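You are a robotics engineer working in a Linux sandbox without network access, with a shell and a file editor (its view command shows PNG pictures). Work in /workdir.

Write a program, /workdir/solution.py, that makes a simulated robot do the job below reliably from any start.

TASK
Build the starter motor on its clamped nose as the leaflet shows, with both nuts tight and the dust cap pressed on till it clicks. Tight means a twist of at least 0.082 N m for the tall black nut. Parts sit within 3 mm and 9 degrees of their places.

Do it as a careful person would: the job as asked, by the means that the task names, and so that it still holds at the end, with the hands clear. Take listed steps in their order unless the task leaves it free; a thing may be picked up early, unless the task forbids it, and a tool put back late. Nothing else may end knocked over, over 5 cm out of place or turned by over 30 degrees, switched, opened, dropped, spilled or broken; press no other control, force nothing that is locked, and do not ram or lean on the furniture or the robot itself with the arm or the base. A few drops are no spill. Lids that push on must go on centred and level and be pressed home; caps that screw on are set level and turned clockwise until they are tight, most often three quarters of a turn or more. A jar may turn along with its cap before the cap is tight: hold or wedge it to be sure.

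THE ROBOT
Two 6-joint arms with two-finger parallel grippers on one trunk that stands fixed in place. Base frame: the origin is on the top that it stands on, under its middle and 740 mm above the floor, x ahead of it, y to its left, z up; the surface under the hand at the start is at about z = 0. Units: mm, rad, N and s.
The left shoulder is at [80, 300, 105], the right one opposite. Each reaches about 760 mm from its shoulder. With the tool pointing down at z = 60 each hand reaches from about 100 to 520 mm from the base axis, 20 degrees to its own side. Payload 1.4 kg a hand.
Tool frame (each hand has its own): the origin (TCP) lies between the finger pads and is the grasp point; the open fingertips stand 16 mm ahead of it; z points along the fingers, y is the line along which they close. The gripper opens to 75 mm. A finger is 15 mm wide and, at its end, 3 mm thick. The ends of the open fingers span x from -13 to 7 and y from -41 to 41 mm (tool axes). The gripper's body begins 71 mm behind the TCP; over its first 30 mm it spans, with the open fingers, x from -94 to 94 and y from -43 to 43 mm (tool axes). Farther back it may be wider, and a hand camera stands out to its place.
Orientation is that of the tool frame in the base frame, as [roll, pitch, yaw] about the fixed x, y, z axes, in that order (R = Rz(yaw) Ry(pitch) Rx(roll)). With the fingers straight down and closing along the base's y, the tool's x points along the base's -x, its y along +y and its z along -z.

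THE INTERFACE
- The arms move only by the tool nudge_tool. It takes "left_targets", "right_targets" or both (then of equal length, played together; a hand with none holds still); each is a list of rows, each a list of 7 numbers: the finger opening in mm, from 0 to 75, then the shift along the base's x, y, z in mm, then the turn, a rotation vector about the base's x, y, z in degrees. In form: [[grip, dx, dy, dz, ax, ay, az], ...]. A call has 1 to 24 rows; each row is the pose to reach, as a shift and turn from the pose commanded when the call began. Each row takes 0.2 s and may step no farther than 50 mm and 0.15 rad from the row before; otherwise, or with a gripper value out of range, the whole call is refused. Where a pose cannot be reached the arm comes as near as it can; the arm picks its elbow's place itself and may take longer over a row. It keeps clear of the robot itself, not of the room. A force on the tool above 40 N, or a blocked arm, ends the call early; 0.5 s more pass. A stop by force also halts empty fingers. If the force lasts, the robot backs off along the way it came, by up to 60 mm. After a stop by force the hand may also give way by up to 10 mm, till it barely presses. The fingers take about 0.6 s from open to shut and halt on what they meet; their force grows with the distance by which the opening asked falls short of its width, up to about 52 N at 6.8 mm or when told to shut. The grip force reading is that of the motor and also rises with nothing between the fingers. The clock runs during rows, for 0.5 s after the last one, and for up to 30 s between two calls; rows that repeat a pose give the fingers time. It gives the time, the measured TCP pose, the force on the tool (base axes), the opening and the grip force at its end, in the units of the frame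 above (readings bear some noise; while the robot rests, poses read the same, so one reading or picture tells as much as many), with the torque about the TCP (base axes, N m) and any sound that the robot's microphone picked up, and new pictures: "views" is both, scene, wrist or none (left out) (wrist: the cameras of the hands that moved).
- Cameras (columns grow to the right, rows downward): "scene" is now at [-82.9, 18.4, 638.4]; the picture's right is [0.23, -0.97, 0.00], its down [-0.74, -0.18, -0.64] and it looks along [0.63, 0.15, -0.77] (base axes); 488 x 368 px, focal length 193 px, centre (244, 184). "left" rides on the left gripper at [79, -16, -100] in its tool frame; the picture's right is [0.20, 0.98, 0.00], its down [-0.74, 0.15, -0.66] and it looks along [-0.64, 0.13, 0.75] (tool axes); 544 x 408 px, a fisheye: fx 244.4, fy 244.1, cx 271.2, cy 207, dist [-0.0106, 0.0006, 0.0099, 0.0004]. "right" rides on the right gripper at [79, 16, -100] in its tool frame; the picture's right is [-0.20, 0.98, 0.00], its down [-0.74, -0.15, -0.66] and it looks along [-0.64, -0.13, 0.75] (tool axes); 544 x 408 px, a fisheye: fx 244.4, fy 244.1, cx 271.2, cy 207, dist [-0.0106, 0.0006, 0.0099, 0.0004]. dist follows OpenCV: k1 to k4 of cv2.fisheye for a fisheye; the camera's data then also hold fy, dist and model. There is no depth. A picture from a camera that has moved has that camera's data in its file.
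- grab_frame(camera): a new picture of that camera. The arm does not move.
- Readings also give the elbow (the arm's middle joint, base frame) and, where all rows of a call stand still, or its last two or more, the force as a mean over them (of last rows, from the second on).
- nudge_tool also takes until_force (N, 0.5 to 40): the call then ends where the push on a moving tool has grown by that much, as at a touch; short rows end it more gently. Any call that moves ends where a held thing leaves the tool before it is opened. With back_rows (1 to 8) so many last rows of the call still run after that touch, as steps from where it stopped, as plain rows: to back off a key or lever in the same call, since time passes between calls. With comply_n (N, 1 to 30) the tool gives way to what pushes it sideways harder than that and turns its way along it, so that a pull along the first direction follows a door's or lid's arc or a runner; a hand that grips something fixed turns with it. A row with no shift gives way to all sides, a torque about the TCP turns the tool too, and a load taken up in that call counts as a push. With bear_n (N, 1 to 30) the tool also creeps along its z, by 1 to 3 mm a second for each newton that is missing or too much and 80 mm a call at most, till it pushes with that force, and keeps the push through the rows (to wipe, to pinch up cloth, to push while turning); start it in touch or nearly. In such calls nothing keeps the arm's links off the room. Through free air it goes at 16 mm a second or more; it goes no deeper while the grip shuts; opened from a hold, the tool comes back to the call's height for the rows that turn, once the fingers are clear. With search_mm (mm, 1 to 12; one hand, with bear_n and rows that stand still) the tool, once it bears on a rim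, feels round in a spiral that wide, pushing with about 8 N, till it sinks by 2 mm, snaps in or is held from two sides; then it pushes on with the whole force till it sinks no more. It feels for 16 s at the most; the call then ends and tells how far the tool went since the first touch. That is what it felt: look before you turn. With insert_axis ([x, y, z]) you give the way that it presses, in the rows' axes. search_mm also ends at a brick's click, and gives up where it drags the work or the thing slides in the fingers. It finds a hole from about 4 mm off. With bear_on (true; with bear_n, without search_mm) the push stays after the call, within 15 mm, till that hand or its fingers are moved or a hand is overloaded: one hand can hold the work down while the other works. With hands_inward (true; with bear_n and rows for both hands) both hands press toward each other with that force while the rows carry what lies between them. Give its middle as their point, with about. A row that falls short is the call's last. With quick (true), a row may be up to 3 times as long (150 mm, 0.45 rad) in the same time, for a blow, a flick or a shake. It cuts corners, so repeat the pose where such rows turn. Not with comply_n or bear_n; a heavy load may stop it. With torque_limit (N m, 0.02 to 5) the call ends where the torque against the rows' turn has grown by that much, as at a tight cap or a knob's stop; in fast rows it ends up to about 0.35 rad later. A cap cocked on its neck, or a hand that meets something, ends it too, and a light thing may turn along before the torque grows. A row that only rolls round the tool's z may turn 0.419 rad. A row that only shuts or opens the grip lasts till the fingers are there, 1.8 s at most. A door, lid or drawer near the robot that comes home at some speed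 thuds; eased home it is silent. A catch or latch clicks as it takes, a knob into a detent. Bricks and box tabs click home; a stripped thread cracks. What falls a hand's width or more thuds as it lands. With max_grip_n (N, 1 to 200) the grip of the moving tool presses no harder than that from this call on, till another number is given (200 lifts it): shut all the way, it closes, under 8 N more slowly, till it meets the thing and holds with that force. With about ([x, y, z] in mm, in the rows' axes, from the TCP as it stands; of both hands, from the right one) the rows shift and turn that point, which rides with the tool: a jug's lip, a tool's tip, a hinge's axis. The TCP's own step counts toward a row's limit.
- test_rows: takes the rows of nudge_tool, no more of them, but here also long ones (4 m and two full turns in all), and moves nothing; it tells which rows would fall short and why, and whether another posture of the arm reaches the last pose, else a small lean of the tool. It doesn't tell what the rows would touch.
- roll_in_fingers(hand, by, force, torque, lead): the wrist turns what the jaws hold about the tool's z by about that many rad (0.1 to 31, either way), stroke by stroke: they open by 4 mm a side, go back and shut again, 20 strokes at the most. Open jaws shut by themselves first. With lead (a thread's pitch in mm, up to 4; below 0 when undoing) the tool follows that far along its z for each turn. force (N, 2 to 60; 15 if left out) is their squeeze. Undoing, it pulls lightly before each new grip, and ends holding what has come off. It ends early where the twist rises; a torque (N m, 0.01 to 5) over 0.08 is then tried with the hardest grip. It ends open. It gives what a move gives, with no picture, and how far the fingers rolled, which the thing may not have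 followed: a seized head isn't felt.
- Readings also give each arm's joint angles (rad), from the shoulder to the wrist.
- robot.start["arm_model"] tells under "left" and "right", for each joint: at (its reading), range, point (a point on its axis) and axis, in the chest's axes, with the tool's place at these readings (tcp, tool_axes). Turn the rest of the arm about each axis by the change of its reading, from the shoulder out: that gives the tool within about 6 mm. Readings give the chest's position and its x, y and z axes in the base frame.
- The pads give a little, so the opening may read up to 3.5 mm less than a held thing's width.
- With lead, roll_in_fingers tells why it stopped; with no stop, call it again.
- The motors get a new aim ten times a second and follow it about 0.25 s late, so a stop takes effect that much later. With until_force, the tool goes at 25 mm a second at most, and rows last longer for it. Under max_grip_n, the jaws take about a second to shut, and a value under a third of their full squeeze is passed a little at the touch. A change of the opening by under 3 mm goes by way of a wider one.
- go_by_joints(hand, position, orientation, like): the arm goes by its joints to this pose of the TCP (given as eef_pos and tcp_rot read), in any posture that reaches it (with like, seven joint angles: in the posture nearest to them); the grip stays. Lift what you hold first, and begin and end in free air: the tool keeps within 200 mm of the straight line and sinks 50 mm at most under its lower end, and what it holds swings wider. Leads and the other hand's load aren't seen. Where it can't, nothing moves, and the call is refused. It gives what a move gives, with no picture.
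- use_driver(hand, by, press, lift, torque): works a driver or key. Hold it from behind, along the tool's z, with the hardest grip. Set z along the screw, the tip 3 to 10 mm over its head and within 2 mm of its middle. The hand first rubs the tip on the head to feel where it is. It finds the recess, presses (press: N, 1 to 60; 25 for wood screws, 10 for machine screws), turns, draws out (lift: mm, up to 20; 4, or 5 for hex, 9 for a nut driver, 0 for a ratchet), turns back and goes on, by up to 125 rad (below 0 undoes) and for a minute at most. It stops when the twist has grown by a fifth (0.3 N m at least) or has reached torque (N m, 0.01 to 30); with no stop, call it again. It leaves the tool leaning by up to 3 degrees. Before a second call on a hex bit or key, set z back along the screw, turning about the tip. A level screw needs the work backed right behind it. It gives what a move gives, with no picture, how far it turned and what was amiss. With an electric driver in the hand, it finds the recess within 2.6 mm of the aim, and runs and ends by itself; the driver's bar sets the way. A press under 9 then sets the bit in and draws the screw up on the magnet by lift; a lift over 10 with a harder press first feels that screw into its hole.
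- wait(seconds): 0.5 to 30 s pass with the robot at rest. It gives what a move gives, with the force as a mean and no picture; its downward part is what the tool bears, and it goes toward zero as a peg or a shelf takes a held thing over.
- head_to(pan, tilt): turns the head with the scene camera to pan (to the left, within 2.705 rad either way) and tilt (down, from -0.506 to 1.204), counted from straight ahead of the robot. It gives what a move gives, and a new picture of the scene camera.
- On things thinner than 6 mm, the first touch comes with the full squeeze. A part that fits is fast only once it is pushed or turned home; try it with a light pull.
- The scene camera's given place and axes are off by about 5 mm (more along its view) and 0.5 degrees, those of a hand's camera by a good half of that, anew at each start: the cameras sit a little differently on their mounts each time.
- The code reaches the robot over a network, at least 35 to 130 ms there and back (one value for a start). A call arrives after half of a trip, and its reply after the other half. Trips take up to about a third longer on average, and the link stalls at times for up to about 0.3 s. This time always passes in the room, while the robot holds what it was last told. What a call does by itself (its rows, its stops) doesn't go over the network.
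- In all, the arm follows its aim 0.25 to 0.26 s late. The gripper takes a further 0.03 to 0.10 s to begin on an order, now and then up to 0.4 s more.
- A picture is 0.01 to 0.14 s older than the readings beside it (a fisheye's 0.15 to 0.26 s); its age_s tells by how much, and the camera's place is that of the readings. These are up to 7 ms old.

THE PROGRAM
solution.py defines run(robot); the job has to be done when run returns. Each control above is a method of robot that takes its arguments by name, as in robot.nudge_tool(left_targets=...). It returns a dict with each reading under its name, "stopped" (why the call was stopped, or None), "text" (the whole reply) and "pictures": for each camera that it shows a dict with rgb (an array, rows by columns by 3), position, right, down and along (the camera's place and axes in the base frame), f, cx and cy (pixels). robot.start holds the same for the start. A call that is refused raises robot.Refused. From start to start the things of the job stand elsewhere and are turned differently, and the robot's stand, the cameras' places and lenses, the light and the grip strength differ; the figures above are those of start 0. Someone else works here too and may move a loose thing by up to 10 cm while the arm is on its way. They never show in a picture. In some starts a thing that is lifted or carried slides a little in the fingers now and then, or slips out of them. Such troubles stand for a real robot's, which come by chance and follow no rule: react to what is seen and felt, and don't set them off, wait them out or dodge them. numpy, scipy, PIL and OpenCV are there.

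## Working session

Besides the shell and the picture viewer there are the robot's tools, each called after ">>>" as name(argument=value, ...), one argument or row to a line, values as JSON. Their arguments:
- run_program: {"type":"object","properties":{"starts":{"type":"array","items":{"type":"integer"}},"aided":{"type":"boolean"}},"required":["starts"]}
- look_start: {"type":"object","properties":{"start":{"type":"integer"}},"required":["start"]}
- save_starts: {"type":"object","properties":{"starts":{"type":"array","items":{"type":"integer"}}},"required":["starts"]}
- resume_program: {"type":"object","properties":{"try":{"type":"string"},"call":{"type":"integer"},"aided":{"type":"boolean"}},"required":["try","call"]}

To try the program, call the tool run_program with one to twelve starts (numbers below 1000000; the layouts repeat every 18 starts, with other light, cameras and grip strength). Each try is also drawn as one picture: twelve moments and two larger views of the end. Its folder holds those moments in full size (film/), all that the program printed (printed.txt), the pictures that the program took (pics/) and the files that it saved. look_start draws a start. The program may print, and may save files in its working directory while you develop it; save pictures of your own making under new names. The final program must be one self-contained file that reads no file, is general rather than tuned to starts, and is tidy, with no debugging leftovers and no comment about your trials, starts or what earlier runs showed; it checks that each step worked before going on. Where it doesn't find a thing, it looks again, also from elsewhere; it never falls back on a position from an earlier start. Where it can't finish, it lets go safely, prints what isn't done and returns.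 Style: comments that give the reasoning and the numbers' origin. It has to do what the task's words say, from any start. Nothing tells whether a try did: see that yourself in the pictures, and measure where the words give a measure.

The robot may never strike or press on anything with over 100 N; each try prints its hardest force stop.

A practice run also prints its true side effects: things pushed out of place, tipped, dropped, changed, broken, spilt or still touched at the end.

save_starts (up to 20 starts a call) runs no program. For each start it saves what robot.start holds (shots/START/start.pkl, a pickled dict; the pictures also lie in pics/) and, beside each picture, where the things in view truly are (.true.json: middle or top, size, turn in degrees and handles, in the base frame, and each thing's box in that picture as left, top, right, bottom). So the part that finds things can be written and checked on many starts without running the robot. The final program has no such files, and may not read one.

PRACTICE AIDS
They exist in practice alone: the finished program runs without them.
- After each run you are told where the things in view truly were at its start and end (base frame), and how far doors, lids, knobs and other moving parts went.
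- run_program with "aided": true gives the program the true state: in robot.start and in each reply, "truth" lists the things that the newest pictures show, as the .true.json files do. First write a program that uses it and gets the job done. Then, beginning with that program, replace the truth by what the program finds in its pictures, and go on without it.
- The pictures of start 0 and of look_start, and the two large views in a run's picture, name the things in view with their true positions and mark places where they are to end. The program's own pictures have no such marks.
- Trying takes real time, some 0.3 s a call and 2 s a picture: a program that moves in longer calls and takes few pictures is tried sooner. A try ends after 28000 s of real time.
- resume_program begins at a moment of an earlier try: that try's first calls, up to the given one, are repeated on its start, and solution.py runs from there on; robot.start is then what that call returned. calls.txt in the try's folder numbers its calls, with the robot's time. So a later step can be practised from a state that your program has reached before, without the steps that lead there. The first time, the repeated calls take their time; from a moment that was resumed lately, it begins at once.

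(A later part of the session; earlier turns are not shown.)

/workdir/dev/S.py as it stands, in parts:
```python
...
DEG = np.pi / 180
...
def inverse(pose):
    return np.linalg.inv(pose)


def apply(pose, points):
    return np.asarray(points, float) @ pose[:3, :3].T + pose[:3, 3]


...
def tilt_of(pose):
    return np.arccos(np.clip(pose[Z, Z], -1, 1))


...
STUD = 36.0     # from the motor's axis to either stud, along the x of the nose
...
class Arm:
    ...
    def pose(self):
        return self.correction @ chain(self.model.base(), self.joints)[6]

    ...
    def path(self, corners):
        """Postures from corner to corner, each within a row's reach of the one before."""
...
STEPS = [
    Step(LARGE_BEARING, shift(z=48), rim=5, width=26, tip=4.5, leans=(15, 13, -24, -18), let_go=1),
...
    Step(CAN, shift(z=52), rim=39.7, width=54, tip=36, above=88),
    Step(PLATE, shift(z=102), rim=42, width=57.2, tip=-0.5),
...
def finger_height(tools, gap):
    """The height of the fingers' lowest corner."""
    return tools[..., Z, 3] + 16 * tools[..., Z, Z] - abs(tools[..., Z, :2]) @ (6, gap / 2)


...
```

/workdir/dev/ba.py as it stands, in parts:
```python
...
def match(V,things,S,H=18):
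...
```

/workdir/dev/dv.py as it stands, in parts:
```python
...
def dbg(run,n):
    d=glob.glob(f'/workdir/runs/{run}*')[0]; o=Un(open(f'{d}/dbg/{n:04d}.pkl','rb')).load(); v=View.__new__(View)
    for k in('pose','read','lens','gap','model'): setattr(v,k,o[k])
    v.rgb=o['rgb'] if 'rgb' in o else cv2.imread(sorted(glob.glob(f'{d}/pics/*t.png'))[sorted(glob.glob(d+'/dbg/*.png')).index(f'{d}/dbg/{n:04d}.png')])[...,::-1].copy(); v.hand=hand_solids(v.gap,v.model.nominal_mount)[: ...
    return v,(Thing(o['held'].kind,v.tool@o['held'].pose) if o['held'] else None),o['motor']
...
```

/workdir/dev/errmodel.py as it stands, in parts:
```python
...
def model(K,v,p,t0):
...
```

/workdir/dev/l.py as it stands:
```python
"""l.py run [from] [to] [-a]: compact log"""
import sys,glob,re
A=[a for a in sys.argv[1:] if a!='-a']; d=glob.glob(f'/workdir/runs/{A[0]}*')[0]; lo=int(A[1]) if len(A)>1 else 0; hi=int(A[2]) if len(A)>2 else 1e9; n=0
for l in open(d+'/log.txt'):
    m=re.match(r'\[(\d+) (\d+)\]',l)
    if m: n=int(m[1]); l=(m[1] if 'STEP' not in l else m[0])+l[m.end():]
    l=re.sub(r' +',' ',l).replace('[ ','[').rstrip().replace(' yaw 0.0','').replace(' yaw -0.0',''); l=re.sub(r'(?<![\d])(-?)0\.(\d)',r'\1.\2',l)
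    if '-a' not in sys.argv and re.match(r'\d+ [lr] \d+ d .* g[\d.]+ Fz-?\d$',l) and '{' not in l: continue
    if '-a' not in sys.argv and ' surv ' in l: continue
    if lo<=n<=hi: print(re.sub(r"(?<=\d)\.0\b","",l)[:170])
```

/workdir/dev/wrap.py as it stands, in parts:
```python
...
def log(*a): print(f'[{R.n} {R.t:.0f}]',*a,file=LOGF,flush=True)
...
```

```bash
cd /workdir/dev; python l.py 038_start122 84 350 | cut -c1-130
```

```text
[84 84] STEP 0 large black bearing cpu 23
88 plan 0 left cost 1.3 lean 13
92 like [436.3 86.3 5] [.2 -1.8 .0] 0 L50 s50 p67
101 load [1.7 .9 .4] [.0 .4 .0] s46
105 line_up m3.1/50 [-3.2 .1 18.3]
107 line_up m1.8/49 [-.2 2.8 9.5]
109 line_up m.3/49 [1.1 1.1 7.8]
111 line_up m1/49 [1.1 -1.2 8.9]
112 l 4 d [.7 .8 -8] 0 g24.4 Fz16
113 peck m1.2/50 [1.7 -.8 6.8]
116 line_up m1.7/47 [-.2 .2 14.7]
118 line_up m.7/48 [-.4 .4 9.7]
119 l 4 d [-.5 .5 -8.6] 1 g24.4 Fz10
120 peck m.7/50 [.1 .2 3.3]
121 l 3 d [-.9 -1.3 -2.1] 0 g24.4 Fz13
122 peck m.5/50 [.2 .2 3.3]
125 line_up m.9/49 [-2.6 -1.1 16.2]
127 line_up m.7/48 [-2.4 -.9 10.9]
129 line_up m.5/48 [-2.4 -.7 9.9]
131 line_up m.7/50 [-1.3 .6 7.9]
132 l 4 d [-.3 -.1 -7.3] 0 g24.4 Fz10
133 peck m1.3/50 [-1.2 .2 4.7]
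134 l 3 d [.0 -.6 -2] 0 g24.4 Fz11
135 peck m.3/51 [-1.2 .2 4.8]
138 line_up m1.6/47 [-.8 1.4 16.1]
140 line_up m.7/49 [.0 .9 11.4]
141 l 4 d [-.7 -.4 -9.6] 1 g24.4 Fz11
142 peck m.7/47 [.4 1 6.7]
145 line_up m1.4/49 [-.4 -1 15.8]
147 line_up m.3/50 [-2.6 -1.3 10.1]
149 line_up m.1/48 [-1.7 .0 9.9]
150 l 4 d [-.3 -.4 -8.5] 0 g24.4 Fz10
151 peck m1.3/50 [-.1 .1 3.6]
152 l 3 d [-.7 -1.6 -2.1] 0 g24.4 Fz14
153 peck m.4/50 [-.1 .1 3.6]
156 line_up m.7/49 [-1.8 -.8 16.1]
158 line_up m.1/50 [-1.9 -.9 11.3]
160 peck m.5/50 [-1.3 -.1 4.8]
161 l 3 d [.5 -2.2 -2] 0 g24.4 Fz13
162 peck m1.3/49 [-1.3 -.1 4.7]
165 line_up m1.3/49 [2.3 -.5 16]
167 line_up m.3/50 [.8 -2.2 10.7]
169 line_up m.6/49 [.8 -2.6 9.3]
171 line_up m.9/49 [2.2 -1.2 8.4]
172 l 4 d [.6 .6 -7.5] 0 g24.4 Fz15
173 peck m1.3/48 [2.4 -1.1 6.5]
176 line_up m1.1/49 [-1.3 -.2 14.4]
178 line_up m.1/46 [-1.6 .6 10.5]
179 l 4 d [-.2 .4 -8.6] 0 g24 Fz11
180 peck m.8/47 [-1.7 2 6.1]
183 line_up m1.8/47 [-1.7 -.1 16]
185 line_up m.5/50 [-.2 -1.5 11.5]
187 line_up m1/49 [-.4 -1.9 10.6]
188 l 4 d [.6 .3 -8.8] 0 g24 Fz11
189 peck m.7/49 [-.9 -1 5]
190 l 3 d [.6 -.7 -2.1] 0 g24 Fz14
191 peck m.8/48 [-.5 -.7 4.3]
191 PRINT Trying again: the large black bearing won't go in
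195 load [.5 .1 .0] [-.2 2 -.0] s54
[199 216] STEP 0 large black bearing cpu 30
203 plan 0 right cost 1.1 lean 13
207 like [223.4 48.4 5] [-1.6 3.4 .0] 0 L59 s59 p76
216 load [1.8 -.5 .2] [-.0 .5 -.0] s60
219 line_up m2.5/48 [-.6 -.4 19.6]
221 line_up m1.4/50 [-2.3 2.2 7.3]
223 line_up m.5/50 [-1 .6 8.2]
225 line_up m.3/48 [.2 -.0 10.5]
227 peck m.7/48 [-.8 -.1 1.7]
229 sink m.3/50 [-.3 -.2 1.2]
232 g m1/50
232 SEAT ok s44
[232 254] STEP 1 green starter gasket cpu 33
236 plan 1 left cost .9 lean 25
241 FELL , 2.028, 1.784] left_elbow: [-37.9, 330.1, 338.8] left hand out of reach, approached as far as the arm can: row 15 (row 1
241 PRINT Trying again: the left arm fell short
[241 266] STEP 1 green starter gasket cpu 34
242 BARRED left [198.5 291.5 24]
243 BARRED left [198.5 283.7 24.1]
244 BARRED left [198.7 290.1 24.1]
247 SHORT row 8: the arm would meet the other arm; short by 3 mm and .0 rad; another posture of the arm rea
247 BARRED right [196.5 281.4 23.1]
248 BARRED left [198.5 292.5 23.7]
249 BARRED left [198.3 282.3 24]
250 BARRED left [197.1 282.6 24]
251 BARRED left [197.5 291.3 24]
253 plan 1 right cost 1.4 lean 40
255 SHORT row 16: the arm would meet the other arm; short by 4 mm and .0 rad; no clear posture reaches the
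256 SHORT row 16: the arm would meet the other arm; short by 26 mm and .035 rad; no clear posture reaches t
257 SHORT row 15: the arm would meet the other arm; short by 17 mm and .0 rad; no clear posture reaches the
258 SHORT row 15: the arm would meet the other arm; short by 6 mm and .017 rad; no clear posture reaches th
259 SHORT row 17: the arm would meet the other arm; short by 31 mm and .192 rad; no clear posture reaches t
260 SHORT row 15: the arm would meet the other arm; short by 27 mm and .0 rad; no clear posture reaches the
261 SHORT row 18: the arm would meet the other arm; short by 53 mm and .105 rad; no clear posture reaches t
262 SHORT row 16: the arm would meet the other arm; short by 53 mm and .105 rad; no clear posture reaches t
263 SHORT row 18: the arm would meet the other arm; short by 55 mm and .105 rad; no clear posture reaches t
264 SHORT row 18: the arm would meet the other arm; short by 55 mm and .105 rad; no clear posture reaches t
265 SHORT row 16: the arm would meet the other arm; short by 53 mm and .105 rad; no clear posture reaches t
266 SHORT row 17: the arm would meet the other arm; short by 53 mm and .105 rad; no clear posture reaches t
266 PRINT Trying again: the right arm finds no way
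[266 272] STEP 1 green starter gasket cpu 36
267 BARRED left [199.5 290.1 24.1]
268 BARRED left [196.7 281.8 23.7]
269 BARRED left [198.1 281.4 23.7]
270 BARRED left [199.3 283.6 24.1]
271 BARRED left [197.2 292.2 23.7]
272 SHORT row 8: the arm would meet the other arm; short by 6 mm and .0 rad; another posture of the arm rea
272 BARRED right [199.6 280.9 23.1]
273 BARRED left [199.8 291.5 24]
274 BARRED left [198 290 24.1]
275 BARRED left [198.9 288.4 23.8]
276 SHORT row 7: the arm would meet the other arm; short by 5 mm and .0 rad; no clear posture reaches the l
276 BARRED right [198 280.9 23.1]
277 BARRED left [197.1 292.6 23.1]
278 SHORT row 12: the arm would meet the other arm; short by 4 mm and .0 rad; another posture of the arm re
278 BARRED right [200.9 281.2 23.1]
279 BARRED left [196.5 281.4 23.1]
280 BARRED left [197.7 283.9 24.1]
281 SHORT row 7: the arm would meet the other arm; short by 24 mm and .017 rad; no clear posture reaches th
281 BARRED right [195.3 282.1 23.1]
282 BARRED left [199.2 285.4 23.8]
283 BARRED left [198.5 288.4 23.8]
284 BARRED left [199.5 285.4 23.8]
285 BARRED left [200.4 289.9 24.1]
286 BARRED left [198.8 285.4 23.8]
287 BARRED left [199.1 287.6 23]
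288 SHORT row 7: the arm would meet the other arm; short by 4 mm and .0 rad; no clear posture reaches the l
288 BARRED right [198 280.5 22.3]
289 SHORT row 8: the arm would meet the other arm; short by 4 mm and .0 rad; another posture of the arm rea
289 BARRED right [199.7 280.4 22.3]
290 BARRED left [198.7 284.9 23.9]
291 BARRED left [198.4 285.5 23.8]
292 BARRED left [196.2 283.2 24]
293 BARRED left [198.9 287.6 23]
295 BARRED left [198.8 288.9 23.9]
296 BARRED left [195.6 282.4 23.7]
297 BARRED left [198.2 285.1 23.9]
299 SHORT row 7: the arm would meet the other arm; short by 17 mm and .017 rad; no clear posture reaches th
299 BARRED right [196.3 281 22.3]
300 BARRED left [198.7 286.3 23]
301 BARRED left [197 284.3 24.1]
302 BARRED left [197.2 282.8 24.1]
303 BARRED left [198.6 291.3 24.1]
304 BARRED left [195.3 282.1 23.1]
305 BARRED left [198.1 285.7 23.8]
306 BARRED left [199.2 286.2 23]
307 BARRED left [195.1 281.7 22.3]
309 SHORT row 7: the arm would meet the other arm; short by 28 mm and .035 rad; no clear posture reaches th
309 BARRED right [195.1 281.7 22.3]
312 BARRED left [197.6 291.1 24.1]
313 BARRED left [196.9 293 22.3]
316 plan 1 right cost 2.4 lean 47 RELAY [159 69 1]
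321 like [201.3 285.9 12] [2.3 -1 .0] 1 L49 s49 p98
329 load [-.8 -.2 -.4] [.1 .3 -2.6] s45
[336 314] STEP 1 green starter gasket cpu 43
338 plan 1 right cost .4 lean 25
342 like [158 72.6 1] [-1 3.6 .0] -2 L59 s59 p98
348 PRINT Trying again: the fingers missed the green starter gasket
[348 327] STEP 1 green starter gasket cpu 44
349 BARRED right [154.6 69.4 17]
```

```bash
cd /workdir/runs/038_start122*; grep -n "^\[24[0-4] " log.txt | cut -c1-700; grep -n "SHORT" /workdir/dev/wrap.py | cut -c1-400; sed -n '236,243p' calls.txt | cut -c1-300
```

```text
162:[241 266]    FELL , 2.028, 1.784] left_elbow: [-37.9, 330.1, 338.8] left hand out of reach, approached as far as the arm can: row 15 (row 15: the arm would meet the robot's body; short by 4.0 mm and 0.0 rad) right_eef_pos: [222.9, -336.3,
163:[241 266] PRINT Trying again: the left arm fell short
164:[241 266] STEP 1 green starter gasket cpu 34
165:[242 266]    BARRED left [198.5 291.5  24.0]
166:[243 266]    BARRED left [198.5 283.7  24.1]
167:[244 266]    BARRED left [198.7 290.1  24.1]
94:    after(Arm,'allows',lambda r,b,arm,p,*a:r or 'body' in R.last['text'] or log('   SHORT',R.last['text'].split('(')[1][:100]))
236 260.4 s test_rows
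237 261.8 s nudge_tool
238 261.9 s test_rows
239 262.1 s test_rows
240 262.3 s test_rows
241 265.9 s nudge_tool
242 266.4 s test_rows
243 266.5 s test_rows
```

```bash
cd /workdir/dev; cat src/h_plan.py; cat wrap.py | head -120
```

```text
# ---------------------------------------------------------------------------------------------
# The leaflet's steps, and how to hold each part
# ---------------------------------------------------------------------------------------------
HOVER = 30      # from this high over its grasp the hand looks at a part
APPROACH = 12   # from this high over the first thing that a part can meet it looks at the motor
PECK = 4        # a try goes from so far over a rim to so far under it; a miss presses with 9 N
THREAD = 6.0    # a nut slides down its stud till it is this high over its washer


class Step:
    """One part and its place.

    seat:   its pose on the nose
    rim:    how high over the seat it is when it has to slip onto or into something
    width:  its width between the fingers, and tip: how high up it their ends come
    leans:  the hand's leans that suit it, in degrees, the best first
    let_go: how high over the seat it is let go, where the hand can't follow it down
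    above:  how high over the seat it has to pass something else on its way to the rim
    swerve: how far outward it keeps till it is nearly down at the rim"""

    def __init__(self, kind, seat, rim, width, tip, leans=(25, 32, 18, 40, 10), let_go=0.0, above=0, swerve=0):
        self.kind, self.seat, self.rim, self.width, self.tip = kind, seat, rim, width, tip
        self.leans, self.let_go, self.swerve = leans, let_go, swerve
        self.lookout = rim + APPROACH + 8 * (kind is BRUSH)      # the shaft would hide a brush
        self.arrival = max(self.lookout, above + APPROACH)
        self.flanged = kind.radius > STUD
        self.opening = min(75, max(width, 12) + 12)
        self.releasing = width + 4

    def grasp(self, lean, heading=0):
        """The tool's pose on the part, whose axis passes amid what the pads cover of it."""
        hand = hand_pose(0, lean * DEG)
        if not -30 < lean < 50:
            grip = min(self.tip + 5.5, self.kind.height - 3)
            return turn(Z, heading * DEG) @ shift(z=grip) @ hand @ shift(z=-12)
        # The finger's lowest corner dips so far into the part's outline; its end is 12 mm wide.
        dip, slope = min(6, self.kind.prisms[0].top - self.tip) if self.tip < 10 else 6, np.tan(abs(lean) * DEG)
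        behind = (min(12 * np.cos(lean * DEG), dip / (slope + 1e-9)) - dip * slope) / 2 - 0.7
        side = 1 if lean >= 0 else -1
        return turn(Z, heading * DEG) @ shift(-side * behind, 0, self.tip) @ hand @ shift(-6 * side, 0, -16)

    def grasps(self, lying, rough):
        """Each grasp with what speaks against it.

        The fingers keep off the ears of a flange. A part that has fallen over is taken at a slant,
        and so can be turned upright. Rough grasps will do to move a part about on the bench."""
        leans, headings = self.leans, (0, 15, -15, 28, -28) if self.flanged else (0,)
        if lying:
            leans = (50, 57) * (rough or self.kind is ARMATURE) + (70, 90, -90, -70, 115, -57, -50) * rough
        elif rough:
            leans = (25, 32, 18, 40, 10, 47, 0, -12, -24)
        if rough and self.kind is BRUSH:
            headings = (0, 90)
        return [(0.15 * rank + abs(np.sin(2 * heading * DEG)) / 3, self.grasp(lean, heading))
                for rank, lean in enumerate(leans) for heading in headings]


# The heights follow from the parts' sizes: the studs end at 144, the armature's shaft at 140,
# its commutator at 119 and its core at 92. A brush slides down the commutator into its holder.
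# With the large bearing, the hand goes so deep that it clears the studs only at these few leans.
STEPS = [
    Step(LARGE_BEARING, shift(z=48), rim=5, width=26, tip=4.5, leans=(15, 13, -24, -18), let_go=1),
    Step(GASKET, shift(z=50), rim=94, width=56.2, tip=-4, let_go=30),
    Step(ARMATURE, shift(z=33), rim=25, width=37.4, tip=42),
    Step(CAN, shift(z=52), rim=39.7, width=54, tip=36, above=88),
    Step(PLATE, shift(z=102), rim=42, width=57.2, tip=-0.5),
    *(Step(BRUSH, turn(Z, angle) @ shift(15.9, 0, 105), rim=6, width=7.8, tip=9,
           leans=(18, 25, 10, 32, 3), swerve=6) for angle in BRUSH_ANGLES),
    Step(RED_WASHER, shift(z=120), rim=20, width=17.8, tip=-4, let_go=7),
    Step(COVER, shift(z=105), rim=20, width=57, tip=7, above=35),
    Step(SMALL_BEARING, shift(z=128), rim=12, width=22, tip=2, let_go=1),
    *(Step(WASHER, shift(x, 0, 128), rim=16, width=16.7, tip=-4, let_go=7) for x in (STUD, -STUD)),
    *(Step(NUT, shift(x, 0, 130 + THREAD), rim=14 - THREAD, width=12, tip=3) for x in (STUD, -STUD)),
    Step(CAP, shift(z=128), rim=9, width=32.8, tip=4),
]

# A way to carry a thing. The hand, open by gap, comes down from the pose hover and takes it at the
# pose pick; in closing, the jaws turn it by skew. Later it comes down from the pose arrival to the
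# pose place. That is at the thing's seat, unless a stopover is given.
Plan = namedtuple("Plan", "cost step arm grasp thing gap skew hover pick arrival place stopover",
                  defaults=[None] * 8)


def cheapest_first(plans):
    return sorted((plan for plan in plans if plan.cost < np.inf), key=lambda plan: plan.cost)


def finger_height(tools, gap):
    """The height of the fingers' lowest corner."""
    return tools[..., Z, 3] + 16 * tools[..., Z, Z] - abs(tools[..., Z, :2]) @ (6, gap / 2)


def tool_poses(thing, grasp, gap):
    """The tool's pose for each turn in which the thing looks the same, kept out of the bench."""
    count = thing.kind.symmetry or 24
    tools = thing.pose @ turn(Z, np.arange(count) * 2 * np.pi / count) @ grasp
    return shift(z=np.maximum(0, -finger_height(tools, gap))) @ tools


def easiest(plan, thing, lead_in, gap, points):
    """The tool pose on the thing to which the arm can best come down the lead-in, and its cost."""
    tools = tool_poses(thing, plan.grasp, gap)
    low, high = plan.arm.solve(tools), plan.arm.solve(lead_in @ tools)
    margin = np.minimum(plan.arm.margin(low), plan.arm.margin(high))
    askew = abs(tools[:, Z, Y])
    costs = 0.02 / (abs(margin) + 0.01) + 0.2 * low[:, 4] ** 2 + 0.1 * low[:, 5] ** 2 + 4 * askew
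    body = tools[:, :2] @ np.c_[block((-94, 60), (-44, 44), [-90]), np.ones(4)].T
    costs += 0.02 * (110 - length(abs(body.swapaxes(1, 2)) - SHOULDER[:2]).min(1)).clip(0)      # near a post
    costs[(margin < 0) | (askew > 0.3) | (tools[:, Z, Z] > 0) | plan.arm.bars(tools)] = np.inf
    best = np.inf, tools[0]
    for i in np.argsort(costs):
        if costs[i] >= best[0]:
            break
        room = plan.arm.clearance(np.array([low[i], high[i]]), points, gap).min()
        cost = costs[i] + 4 / (min(abs(room), 10) + 1) - 4 / 11
        if room > 0 and cost < best[0]:
            best = cost, tools[i]
    return best


def with_pick(plans, thing, points):
    """Those of the plans whose hand can get at the thing."""
    skews = [(0, np.eye(4))]
    if thing.kind in (BRUSH, NUT):      # the jaws square these up, and either end may be the top
        skews += [(0, turn(X, np.pi))] if thing.lying else [(0.8, turn(Z, 0.4)), (0.8, turn(Z, -0.4))]
    found = []
    for plan, (risk, skew) in itertools.product(plans, skews):
        for toll, gap in ((0, plan.step.opening), (2, plan.step.opening - 7)):
            cost, pick = easiest(plan, thing.turned(skew), shift(z=HOVER), gap, points)
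            if cost < np.inf:
                cost += plan.cost + toll + risk
                found.append(plan._replace(cost=cost, thing=thing, gap=gap, skew=skew,
                                           hover=shift(z=HOVER) @ pick, pick=pick))
                break
    return cheapest_first(found)


def with_seat(plans, nose, points):
    """Those of the plans whose hand can bring its part home. The fingertips may land beside it."""
    found = []
    for plan in plans:
        step = plan.step
        low, high = nose.pose @ step.seat @ shift([0, step.swerve], 0, [step.let_go, step.arrival])
        local = apply(inverse(low), points)
        landing = (length(local[:, :2]) < step.kind.radius + 18) & (local[:, Z] < step.tip + 1)
        cost, place = easiest(plan, Thing(step.kind, low), high @ inverse(low), step.releasing, points[~landing])
        found.append(plan._replace(cost=plan.cost + cost, arrival=high @ inverse(low) @ place, place=place))
    return cheapest_first(found)


def with_stopover(plans, stopover, points):
    """Those of the plans whose hand can put its part down like this."""
    found = []
    for plan in plans:
        cost, place = easiest(plan, stopover, shift(z=HOVER), plan.step.opening, points)
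        found.append(plan._replace(cost=plan.cost + cost, arrival=shift(z=HOVER) @ place, place=place,
                                   stopover=stopover))
    return cheapest_first(found)


# ---- dev wrapper: logging, overlays, state pickles ----
import pickle,time,os,io,traceback,sys
np.set_printoptions(suppress=True,linewidth=200,precision=1,floatmode='fixed')
KINDS={v.name:v for v in list(globals().values()) if isinstance(v,Kind)}
class Proxy:
    def __init__(s,r): s.r=r; s.start=r.start; s.Refused=r.Refused; s.n=0; s.t=0; s.truth=None
    def __getattr__(s,k):
        f=getattr(s.r,k)
        def g(**kw):
            s.n+=1; s.last=o=f(**kw); s.t=o.get('t',s.t); s.truth=o.get('truth',s.truth); return o
        return g
def log(*a): print(f'[{R.n} {R.t:.0f}]',*a,file=LOGF,flush=True)
class Pk(pickle.Pickler):
    def persistent_id(s,o):
        if o is R: return 'robot'
        if isinstance(o,Kind): return 'K'+o.name
        if isinstance(o,Step) and o in STEPS: return 'S%d'%STEPS.index(o)
        if isinstance(o,type) and globals().get(o.__name__) is o and o.__module__==__name__: return 'C'+o.__name__
class Un(pickle.Unpickler):
    def persistent_load(s,i): return R if i=='robot' else KINDS[i[1:]] if i[0]=='K' else STEPS[int(i[1:])] if i[0]=='S' else globals()[i[1:]]
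def save(name,o):
    with open(name,'wb') as f: Pk(f).dump(o)
def crop(v,tgt,half,px=300,things=(),others=(),gamma=.7,text='',second=()):
    d=np.asarray(tgt,float)-v.eye; D=length(d); z=d/D; x=unit(np.cross(z,[0,0,1.])); y=np.cross(z,x)
    a=(np.arange(px)-(px-1)/2)*2*half/px
    o=sample(v.rgb,v.project(np.asarray(tgt)+a[None,:,None]*x+a[:,None,None]*y),cv2.INTER_CUBIC)
    o=np.ascontiguousarray((255*(o[...,::-1]/255.)**gamma).astype(np.uint8))
    for A,B,c in((things,[*others,*second],(0,255,0)),(second,[*others,*things],(255,0,255))):
      if A:
        Q=visible_edges(v,A,B)[0]-v.eye
        for q in np.stack([Q@x,Q@y],-1)/(Q@z)[...,None]*D*px/2/half+(px-1)/2: cv2.circle(o,tuple((q*8).astype(int).tolist()),5,c,-1,cv2.LINE_8,3)
    cv2.putText(o,text,(2,12),0,.42,(0,255,255),1)
    return o
def after(cls,name,fn,before=None):
    f=getattr(cls,name,None)
    if f is None: return
    def g(*a,**k):
        b=before(*a,**k) if before else None
        r=f(*a,**k)
        try: fn(r,b,*a,**k)
        except Exception: log(traceback.format_exc())
        return r
    setattr(cls,name,g)
def v6(T): d=difference(T,np.eye(4)); d[3:]/=DEG; return d
CUR={}; PRINT=print
def off(job,arm):
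    st=CUR.get('step')
    if not arm.held or st is None: return ''
    seat=job.seat(st) if hasattr(job,'seat') else job.motor[0].pose@st.seat
    L=arm.load.pose; H=turn(Z,yaw_of(arm.pose)+np.pi)[:3,:3]; p=2*np.pi/(st.kind.symmetry or 1e9); d=(L[:3,3]-seat[:3,3])@H
    if length(d[:2])>30: return ''
    return str(d)+(' rot%s'%r if abs(r:=np.r_[(L[:3,2]@H)[:2],(yaw_of(inverse(seat)@L)+p/2)%p-p/2]/DEG).max()>1 else '')
def snap(job,arm,view,tgt,half):
    L=[Thing(arm.held.kind,view.tool@arm.held.pose)] if arm.held else []
    cv2.imwrite(f'dbg/{R.n:04d}.png',crop(view,tgt,half,300,L,(),text=f'{R.n}',second=job.motor if length(tgt[:2]-job.motor[0].middle[:2])<80 else ()))
    save(f'dbg/{R.n:04d}.pkl',dict(rgb=view.rgb,side=arm.side,pose=view.pose,read=view.read,lens=view.lens,gap=view.gap,model=arm.model,tint=arm.tint,held=arm.held,motor=job.motor,step=CUR.get('step')))
def hooks():
    def snd(r,b,arm,steps,**k):
        if CUR.get('step') is None: return
        extra=[f'{x}:{arm.reply[x]}' for x in arm.reply if x not in ('t','text','pictures','stopped','truth','stops so far') and not x.startswith(('left_','right_','chest','head')) and 'allow a turn' not in x]
        e=difference(steps[-1],b); log(' ',arm.side[0],len(steps),'d',e[:3],'%.0f'%(length(e[3:])/DEG),k or '','g%.1f'%arm.gap,'Fz%.0f'%arm.reading('wrist_force')[2],'TOUCH'+r[14:17] if r and 'changed by' in r else r or '',*extra)
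    after(Arm,'send',snd,lambda arm,*a,**k:arm.aim)
    S0=Arm.send
    def S1(arm,*a,**k):
        try: return S0(arm,*a,**k)
        except Trouble: t=arm.reply['text']; i=t.find('out of reach'); log('   FELL',t[max(0,i-60):i+160].replace('\n',' ')); raise
    Arm.send=S1
    class G: pass
    def gafter(name,fn,before=None):
        setattr(G,name,globals()[name]); after(G,name,fn,before); globals()[name]=getattr(G,name)
    def sl(r,b,arm,views,*a,**k):
        view=views[-1]; L=Thing(arm.held.kind,view.tool@arm.held.pose); H=turn(Z,yaw_of(arm.pose)+np.pi)[:3,:3]; d=difference(L.pose,view.tool@b)
        if length(d[:3])>.4 or length(d[3:])>.015 or arm.first_sight in views: log('     load',d[:3]@H,d[3:]@H/DEG,'s%.0f'%(100*score([L],views,())),off(JOB,arm))
        snap(JOB,arm,view,L.middle,L.kind.size+12)
    gafter('sight_load',sl,lambda arm,*a,**k:arm.held.pose.copy())
    def sm(view,b,arm,motor,focus,*a,**k):
        CUR['view']=view
        if isinstance(sys._getframe(2).f_locals.get('self'),Screwing): return
        d=difference(view.tool,b); L=[Thing(arm.held.kind,view.tool@arm.held.pose)] if arm.held else []
        log('    ',sys._getframe(3).f_code.co_name,'m%.1f/%.0f'%(length(d[:3]),100*score(motor,[view],L)),off(JOB,arm))
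        snap(JOB,arm,view,*((L[0].middle,L[0].kind.size+12) if L else (np.array(focus),40)))
    gafter('sight_motor',sm,lambda arm,*a,**k:arm.pose)
    def lk(r,b,thing,view,others):
        if sys._getframe(2).f_code.co_name=='aim_at':
            d=difference(thing.pose,CUR['was']); log('   like',thing.middle,d[:3],'%.0f L%.0f s%.0f p%.0f'%(d[5]/DEG,100*score([thing],[view],others),100*score([thing],[view],others),100*paint_share(thing,[view],others))); snap(JOB,JOB.plan.arm,view,thing.middle,20); cv2.imwrite(f'dbg/{R.n:04d}.png',crop(view,thing.middle,thing.kind.size+12,300,[thing],text=f'{R.n}'))
    gafter('shows',lk); gafter('settle',lambda r,b,t,v,rad,o,**k:rad==6 and log('   rival %.0f'%(100*score([t],v,o))),lambda t,v,rad,*a,**k:rad==13 and CUR.update(was=t.pose.copy()))
    def fd(r,b,kind,count,views,known):
        log('   find' if len(r)<count or JOB.bare is not None else '   surv',kind.name,len(views),*[str(t.middle.round().astype(int))+'L'*t.lying for t in r])
        if OPT.get('views') and kind is NOSE or CUR.get('step') and len(views)<10: save(f'views{R.n}.pkl',[{k:getattr(v,k) for k in ('rgb','pose','read','lens','gap','model')} for v in views])
    gafter('find',fd)
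    def se(r,b,f,part):
        v=CUR['view']; log('   SEAT','ok' if r is part else r and (r.pose-part.pose)[:3,3],'s%.0f'%(100*score([part],[v],f.motor)))
    after(Fitting,'inspect',se)
    after(Arm,'allows',lambda r,b,arm,p,*a:r or 'body' in R.last['text'] or log('   SHORT',R.last['text'].split('(')[1][:100]))
    after(Arm,'may_go',lambda r,b,arm,h,l,g:r or log('   BARRED',arm.side,l[:3,3]))
    def probe(arm,tag):
        p=JOB.plan
        if OPT.get('probe') and p and not arm.held and p.thing in JOB.loose:
            t=Thing(p.thing.kind,p.thing.pose); s=settle(t,[arm.look()],4); H=turn(Z,yaw_of(arm.pose)+np.pi)[:3,:3]
            log('   probe',tag,((t.pose-p.thing.pose)[:3,3]@H)[:2],'s%.0f'%(100*s),'hand',(arm.pose-p.thing.pose)[:3,3]@H,'tip %.1f'%finger_height(arm.pose,arm.gap))
    after(Arm,'set_grip',lambda r,b,arm,o:probe(arm,'shut'),lambda arm,o:probe(arm,'open'))
    after(Screwing,'tighten',lambda r,b,s:log('   TIGHT',s.arm.side,'%.2f h %.2f seen %s fr'%(r,s.height,np.array(s.sightings[-3:])),100*s.friction(np.linspace(s.first,s.last,3))))
    after(Screwing,'run_down',lambda r,b,s:log('   DOWN',s.arm.side,'%.0f'%(2*s.swing/DEG),np.array(s.sightings[::3])))
    after(Screwing,'steady_twist',lambda r,b,s:log('   twist %.2f'%r,s.arm.gap))
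    globals()['print']=lambda *a,**k:PRINT(*a,**k) if k else (log('PRINT',*a),PRINT(R.n,a[0][-70:]))
    def start_step(job,*a):
        i=17-len(job.to_do); save(f'state{R.n}.pkl',(R.n,job)); log('STEP',i,job.to_do[0].kind.name,'cpu %.0f'%time.process_time())
        if i>=OPT.get('stop',99): raise SystemExit
    after(Job,'advance',lambda *a:None,start_step)
    def chosen(p,b,job):
        CUR['step']=p.step; log('   plan',STEPS.index(p.step),p.arm.side,'cost %.1f lean %.0f'%(p.cost,180-tilt_of(p.arrival)/DEG),'RELAY %s'%p.stopover.middle if p.stopover else '','skew'*bool(p.skew[1,1]<1))
    after(Job,'choose',chosen)
run_final=run
def run(robot):
    global R,LOGF,JOB
    R=Proxy(robot); LOGF=open('log.txt','w'); os.makedirs('dbg',exist_ok=True); hooks()
    init=Job.__init__
    def init2(s,r):
        global JOB
        JOB=s; init(s,r)
```

```bash
cd /workdir/dev; export OMP_NUM_THREADS=1; rm -f ../tmp/a.png; python m.py 038_start122 92 101 113 118 120 122 135 142 151 153 191 195; cat m.py; cat z.py
```

```text
"""m.py run n1 n2 ... : montage of dbg crops (or a-b range)"""
import sys,cv2,glob,os,numpy as np
d=glob.glob(f'/workdir/runs/{sys.argv[1]}*')[0]; fs=sorted(glob.glob(d+'/dbg/*.png')); sel=[]
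for a in sys.argv[2:]:
    lo,hi=(a.split('-')*2)[:2] if '-' not in a else a.split('-'); sel+=[f for f in fs if int(lo)<=int(os.path.basename(f)[:4])<=int(hi)]
ims=[cv2.imread(f) for f in sel][:12]; n=min(4,len(ims)); ims+=[0*ims[0]]*(-len(ims)%n)
cv2.imwrite('/workdir/tmp/a.png',np.vstack([np.hstack(ims[i:i+n]) for i in range(0,len(ims),n)]))
"""z.py run px half n... : larger crops with overlays"""
from dv import *
import sys
run,px,half=sys.argv[1],int(sys.argv[2]),float(sys.argv[3]); ims=[]
for n in sys.argv[4:]:
    plain=n.endswith('p'); v,L,motor=dbg(run,int(n.rstrip('p'))); c=L.middle if L else motor[-1].middle
    o=crop(v,c,half,px,[L] if L and not plain else [],(),text=n,second=() if plain else motor); ims.append(o[px//5:-px//5])
cv2.imwrite('/workdir/tmp/a.png',grid(ims,max(1,1200//px)))
```

View /workdir/tmp/a.png

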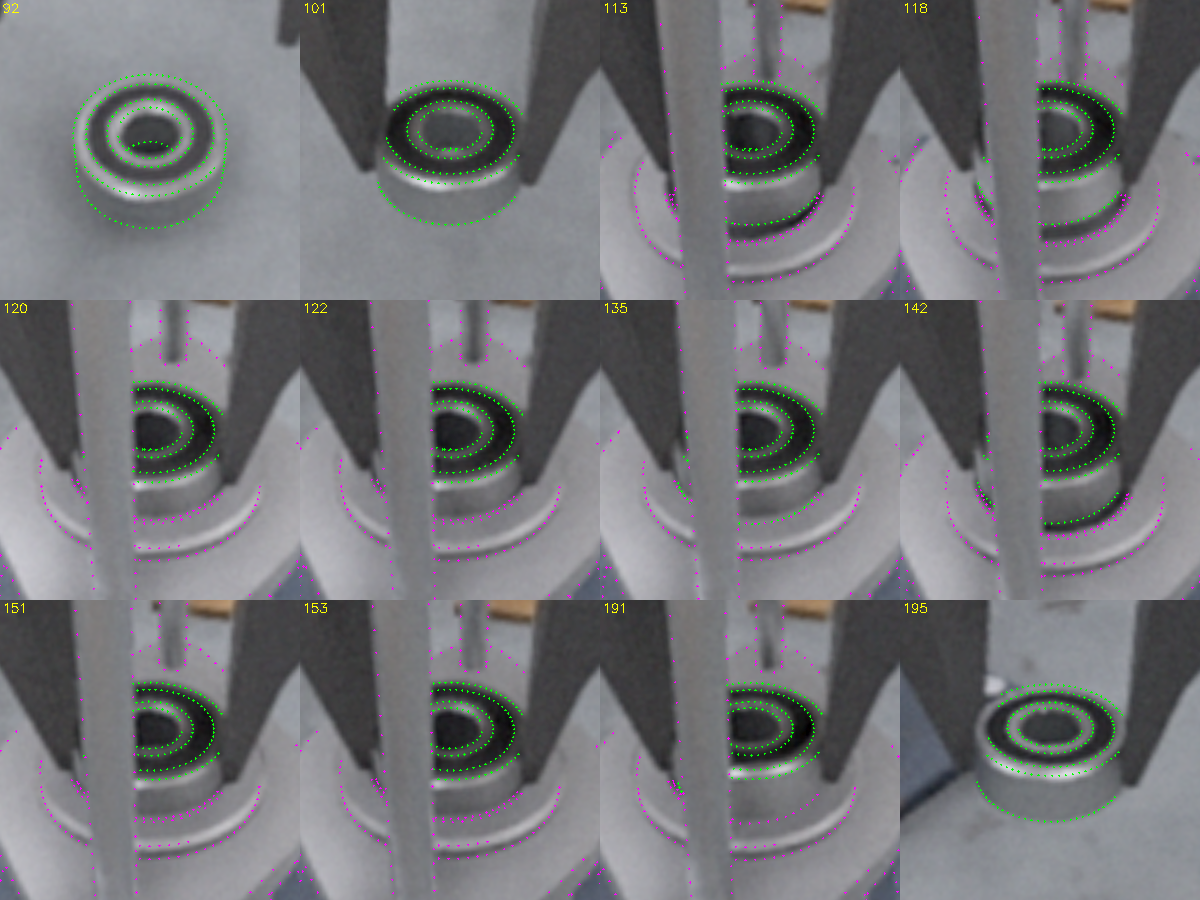

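```bash
cd /workdir/dev; export OMP_NUM_THREADS=1; cat dv.py; grep -n "def hand_solids" -A22 src/*.py | cut -d- -f3- | cut -c1-140
cat > t7.py <<'E'
from dv import *
import re
for d in sorted(glob.glob('/workdir/runs/03[3-8]*')):
    run=os.path.basename(d); L=open(d+'/log.txt').read().split('\n'); on=False; rows=[]
    for l in L:
        if 'STEP' in l: on='STEP 0 ' in l
        m=re.match(r'\[(\d+) \d+\]\s+(peck|sink) ',l)
        if on and m: rows.append(int(m[1]))
    out=[]
    for n in rows[-1:]+([122,153] if '122' in run and '038' in run else []):
        v,Ld,motor=dbg(run,n); T=v.tool; nose=motor[0].pose
        tops=apply(inverse(T)@nose,[[STUD,0,144],[-STUD,0,144]])
        h=(Ld.pose-nose)[2,3]-48
        print(run[:14],n,v.model.side if hasattr(v.model,'side') else '', 'h %.1f lean %.0f'%(h,180-tilt_of(T)/DEG),'tip %.1f'%(finger_height(T,24)-Ld.pose[2,3]),tops[np.argsort(-tops[:,0])].round(1).tolist())
E
python t7.py
```

```text
from surv import *
KINDS=[v for v in vars(S).values() if isinstance(v,Kind)]; BY={k.name:k for k in KINDS}
def grid(ims,n):
    h=max(i.shape[0] for i in ims); w=max(i.shape[1] for i in ims)
    ims=[cv2.copyMakeBorder(i,0,h-i.shape[0],0,w-i.shape[1],0) for i in ims]
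    ims=ims+[np.zeros_like(ims[0])]*(-len(ims)%n)
    return np.vstack([np.hstack(ims[i:i+n]) for i in range(0,len(ims),n)])
def crop(v,tgt,half,px=300,things=(),others=(),gamma=.7,text='',second=()):
    d=np.asarray(tgt,float)-v.eye; D=length(d); z=d/D; x=unit(np.cross(z,[0,0,1.])); y=np.cross(z,x)
    a=(np.arange(px)-(px-1)/2)*2*half/px
    o=sample(v.rgb,v.project(np.asarray(tgt)+a[None,:,None]*x+a[:,None,None]*y),cv2.INTER_CUBIC)
    o=np.ascontiguousarray((255*(o[...,::-1]/255.)**gamma).astype(np.uint8))
    for A,B,c in((things,[*others,*second],(0,255,0)),(second,[*others,*things],(255,0,255))):
      if A:
        Q=visible_edges(v,A,B)[0]-v.eye
        for q in np.stack([Q@x,Q@y],-1)/(Q@z)[...,None]*D*px/2/half+(px-1)/2: cv2.circle(o,tuple((q*8).astype(int).tolist()),5,c,-1,cv2.LINE_8,3)
    cv2.putText(o,text,(2,12),0,.42,(0,255,255),1)
    return o
def truth_thing(t):
    k=BY[t['name']]
    if t['tilt']>45: return None
    return Thing(k,shift(*t['centre'][:2],t['foot_top_z'][0])@turn(Z,t['yaw']*DEG))
import glob
class Un(pickle.Unpickler):
    def persistent_load(s,i): return None if i=='robot' else BY[i[1:]] if i[0]=='K' else STEPS[int(i[1:])] if i[0]=='S' else getattr(S,i[1:])
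def dbg(run,n):
    d=glob.glob(f'/workdir/runs/{run}*')[0]; o=Un(open(f'{d}/dbg/{n:04d}.pkl','rb')).load(); v=View.__new__(View)
    for k in('pose','read','lens','gap','model'): setattr(v,k,o[k])
    v.rgb=o['rgb'] if 'rgb' in o else cv2.imread(sorted(glob.glob(f'{d}/pics/*t.png'))[sorted(glob.glob(d+'/dbg/*.png')).index(f'{d}/dbg/{n:04d}.png')])[...,::-1].copy(); v.hand=hand_solids(v.gap,v.model.nominal_mount)[:4]; v.clear=v.clear_pixels(6).astype(np.uint8); v.edges=edge_field(v.rgb); v.find_bench(o['tint'])
    return v,(Thing(o['held'].kind,v.tool@o['held'].pose) if o['held'] else None),o['motor']
np.set_printoptions(suppress=True,linewidth=200,precision=1,floatmode='fixed')
def state(run,upto=1e9):
    fs=glob.glob(glob.glob(f'/workdir/runs/{run}*')[0]+'/state*.pkl'); k=lambda f:int(f.split('state')[1][:-4])
    return Un(open(max((f for f in fs if k(f)<=upto),key=k),'rb')).load()[1]
def views(run,n):
    d=glob.glob(f'/workdir/runs/{run}*')[0]; V=[]; J=state(run)
    for o in Un(open(f'{d}/views{n}.pkl','rb')).load():
        v=View.__new__(View); v.__dict__.update(o); v.hand=hand_solids(v.gap,v.model.nominal_mount)[:4]; v.clear=v.clear_pixels(6).astype(np.uint8); v.edges=edge_field(v.rgb)
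        v.find_bench(J.arms[int(v.model.nominal_base[1,3]<0)].tint); V.append(v)
    return V
def tfind(kind,count,V,known,least=.06):
    LK=S.likeness
    def lk(t,vs,o):
        s=LK(t,vs,o); sc=score([t],vs,o)
        if sc>least: print('  ',t.middle.round().astype(int),'L%.0f s%.0f p%.0f n%d'%(100*s,100*sc,100*paint_share(t,vs,o),len(vs)))
        return s
    S.likeness=lk; r=find(kind,count,V,known); S.likeness=LK; return r
src/b_shapes.py:124:def hand_solids(gap, mount):
    """The fingers, the gripper's body, its motor and the camera on its stalk, in tool axes."""
    finger = np.array(block((-6, 6), (0, 2.5), [16]) + block((-83, 7), (0, 24), [-58])
                      + block((-83, 7), (0, 6), [-70])) + (0, gap / 2, 0)
    motor = [(*corner, z) for corner in outline([(-44, 0, 34)], 8) for z in (-90, -200)]
    camera = [*apply(mount, block((-10, 10), (-10, 10), (-22, -1))), *block([-20], (-8, 8), (-135, -115))]
    return [Solid(finger), Solid(finger * (1, -1, 1)), Solid(block((-94, 8), (-44, 44), (-92, -67))),
            Solid(motor), Solid(camera)]

Traceback (most recent call last):
  File "/workdir/dev/t7.py", line 4, in <module>
    run=os.path.basename(d); L=open(d+'/log.txt').read().split('\n'); on=False; rows=[]
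        ^^
NameError: name 'os' is not defined. Did you forget to import 'os'?
```

```bash
cd /workdir/dev; export OMP_NUM_THREADS=1; sed -i 's/^import glob$/import glob,os,re/' dv.py; python t7.py
```

```text
033_start19 153  h 1.0 lean 14 tip 5.0 [[13.6, 1.2, -78.6], [-56.2, 1.0, -61.2]]
033_start24 108  h 1.7 lean 13 tip 4.2 [[16.2, 0.3, -79.0], [-53.8, 0.7, -62.3]]
033_start26 105  h 2.1 lean 14 tip 4.3 [[14.4, 0.7, -78.2], [-55.5, 1.8, -61.0]]
033_start27 109  h 1.9 lean 13 tip 4.5 [[15.9, 0.0, -78.2], [-54.3, 0.0, -62.0]]
035_start19 103  h 1.3 lean 13 tip 4.8 [[17.7, 0.9, -78.9], [-52.5, 0.9, -62.9]]
035_start24 138  h 2.8 lean 13 tip 3.2 [[16.1, 0.8, -78.6], [-54.1, 0.9, -62.6]]
035_start27 109  h 2.0 lean 13 tip 4.0 [[15.3, 0.3, -78.7], [-54.7, 0.1, -62.0]]
036_start108 105  h 2.3 lean 13 tip 4.7 [[15.9, -0.1, -77.4], [-54.4, -0.7, -61.6]]
036_start110 105  h 2.2 lean 12 tip 5.0 [[17.5, 1.0, -77.2], [-52.9, 0.8, -62.4]]
036_start112 109  h 2.4 lean 14 tip 4.2 [[14.5, 0.6, -78.2], [-55.4, 0.4, -61.0]]
036_start113 110  h 2.8 lean 13 tip 3.8 [[15.7, 1.3, -78.0], [-54.4, 1.3, -61.8]]
036_start115 138  h 1.1 lean 15 tip 5.9 [[11.7, 1.8, -77.8], [-57.7, 1.2, -58.8]]
036_start118 139  h 2.4 lean 15 tip 4.8 [[10.5, 0.5, -77.4], [-58.9, 0.4, -58.3]]
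038_start117 106  h 1.6 lean 13 tip 4.7 [[15.5, -0.3, -78.2], [-54.6, -0.2, -62.1]]
038_start119 112  h 2.0 lean 24 tip 5.1 [[41.7, -34.6, -59.9], [25.2, 35.1, -67.5]]
038_start120 124  h 2.4 lean 13 tip 5.0 [[15.1, 1.0, -76.8], [-55.1, 1.0, -61.1]]
038_start121 167  h 1.2 lean 12 tip 5.2 [[17.1, -0.7, -77.9], [-53.3, -1.1, -63.0]]
038_start122 229  h 1.2 lean 14 tip 4.5 [[13.6, -0.2, -78.7], [-56.4, 0.1, -61.5]]
038_start122 122  h 3.3 lean 15 tip 4.2 [[11.1, 1.8, -76.9], [-58.4, 1.4, -58.2]]
038_start122 153  h 3.6 lean 17 tip 3.9 [[7.5, 2.1, -77.0], [-61.3, 1.3, -55.6]]
038_start123 136  h 1.0 lean 15 tip 5.7 [[12.7, 0.4, -78.2], [-56.9, 0.7, -59.6]]
038_start124 105  h 1.1 lean 13 tip 5.2 [[17.3, 1.1, -78.5], [-52.9, 1.7, -62.5]]
038_start125 175  h 1.7 lean 15 tip 5.5 [[12.6, -0.4, -77.8], [-56.9, -0.8, -59.0]]
```

```bash
cd /workdir/dev; export OMP_NUM_THREADS=1; python l.py 038_start121 596 684 | cut -c1-110; cat > t7.py <<'E'
from dv import *
import sys
st=int(sys.argv[1])
for d in sorted(glob.glob('/workdir/runs/'+sys.argv[2]+'*')):
    run=os.path.basename(d); L=open(d+'/log.txt').read().split('\n'); on=False; rows=[]
    for l in L:
        if 'STEP' in l: on=f'STEP {st} ' in l
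        m=re.match(r'\[(\d+) \d+\]\s+(peck|sink) ',l)
        if on and m: rows.append(int(m[1]))
    for n in rows[-1:]:
        v,Ld,motor=dbg(run,n); T=v.tool; nose=motor[0].pose
        h=(Ld.pose-nose)[2,3]-STEPS[st].seat[2,3]
        print(run[:14],n,len(rows),'h %.1f lean %.0f'%(h,180-tilt_of(T)/DEG),'tip %.1f'%(finger_height(T,24)-Ld.pose[2,3]))
E
python t7.py 11 '03[5-8]'
```

```text
596 g m1.7/43
596 SEAT ok s46
[596 669] STEP 11 small blue bearing cpu 76
597 BARRED right [173.1 -320.4 19]
598 BARRED right [170.3 -330 18.7]
599 BARRED right [173.1 -321.8 19.1]
600 BARRED right [171.5 -319.3 18.1]
601 BARRED right [170.8 -329.1 19]
602 BARRED right [172.3 -328.3 19.1]
603 BARRED right [173.1 -319.5 18.7]
604 BARRED right [168.8 -329.4 18.1]
605 BARRED right [171.9 -329.6 19]
606 BARRED right [171.5 -327.9 19.1]
607 BARRED right [171.7 -319.7 18.7]
608 BARRED right [171.9 -320.6 19]
609 BARRED right [174 -321.9 19.1]
610 BARRED right [169.1 -329.1 18.7]
611 BARRED right [174.3 -320.6 19]
612 BARRED right [172.3 -321.9 19.1]
613 BARRED right [169.8 -328.4 19]
614 BARRED right [170.8 -327.4 19.1]
615 BARRED right [170.8 -321.1 19]
616 BARRED right [173.1 -328.4 19.1]
617 BARRED right [170.3 -320.2 18.7]
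618 BARRED right [169.1 -327.4 19]
619 BARRED right [171.5 -322.3 19.1]
620 BARRED right [174.7 -322.3 19.1]
621 BARRED right [169.8 -321.8 19]
622 BARRED right [170.3 -326.7 19.1]
623 BARRED right [170.8 -322.8 19.1]
624 BARRED right [172.7 -326.6 18.8]
625 BARRED right [172.9 -325.8 18]
626 BARRED right [172.1 -326.8 18.9]
627 BARRED right [171.9 -320.8 19.1]
628 BARRED right [170.1 -319.9 18.1]
629 BARRED right [168.2 -327.9 18.7]
630 BARRED right [169.9 -319.5 17.3]
631 BARRED right [173.5 -323.6 18.8]
632 BARRED right [173.1 -324.4 18]
633 BARRED right [173.1 -323.1 18.9]
635 BARRED right [169.1 -321.1 18.7]
637 plan 11 right cost 2.6 lean 24 RELAY [219 -63 4.5]
643 like [171.7 -325.5 4.5] [-1.4 -.4 .0] 0 L57 s57 p97
648 load [.2 -1.1 .1] [.0 .0 .0] s52
[655 702] STEP 11 small blue bearing cpu 82
659 plan 11 left cost .1 lean 25
663 like [220.2 -62.9 4.5] [1.2 .1 .0] 0 L41 s41 p59
668 load [1.4 .8 .4] [-.0 -.2 -.0] s44
671 line_up m.6/41 [3.8 1.6 25.4]
673 line_up m.4/42 [-1.9 .9 14.6]
675 line_up m1.4/39 [.3 1.2 16.4]
677 line_up m.8/42 [-1.1 .0 14.5]
679 peck m.5/44 [-.5 -.7 9.1]
681 sink m.3/45 [-.0 -.7 4.9]
684 g m.9/38
684 SEAT ok s21
[684 735] STEP 12 steel stud washer cpu 84
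035_start19 455 2 h 0.6 lean 25 tip 3.5
035_start24 752 2 h 1.0 lean 32 tip 2.3
035_start27 470 2 h 1.0 lean 25 tip 3.3
036_start108 478 4 h 3.6 lean 26 tip 1.6
036_start110 617 4 h 4.4 lean 40 tip 1.5
036_start112 442 2 h 4.8 lean 26 tip 2.0
036_start113 920 4 h 4.5 lean 25 tip 0.1
036_start115 551 2 h 3.2 lean 31 tip 1.5
036_start118 504 2 h 2.3 lean 32 tip 2.4
038_start119 467 3 h 0.9 lean 32 tip 4.0
038_start120 567 3 h 3.3 lean 35 tip 1.1
038_start121 681 2 h 4.9 lean 25 tip 1.6
038_start122 841 2 h 1.5 lean 25 tip 1.4
038_start123 493 2 h 2.0 lean 25 tip 1.3
038_start124 468 2 h 2.0 lean 25 tip 2.8
038_start125 720 2 h 4.7 lean 32 tip 0.8
```

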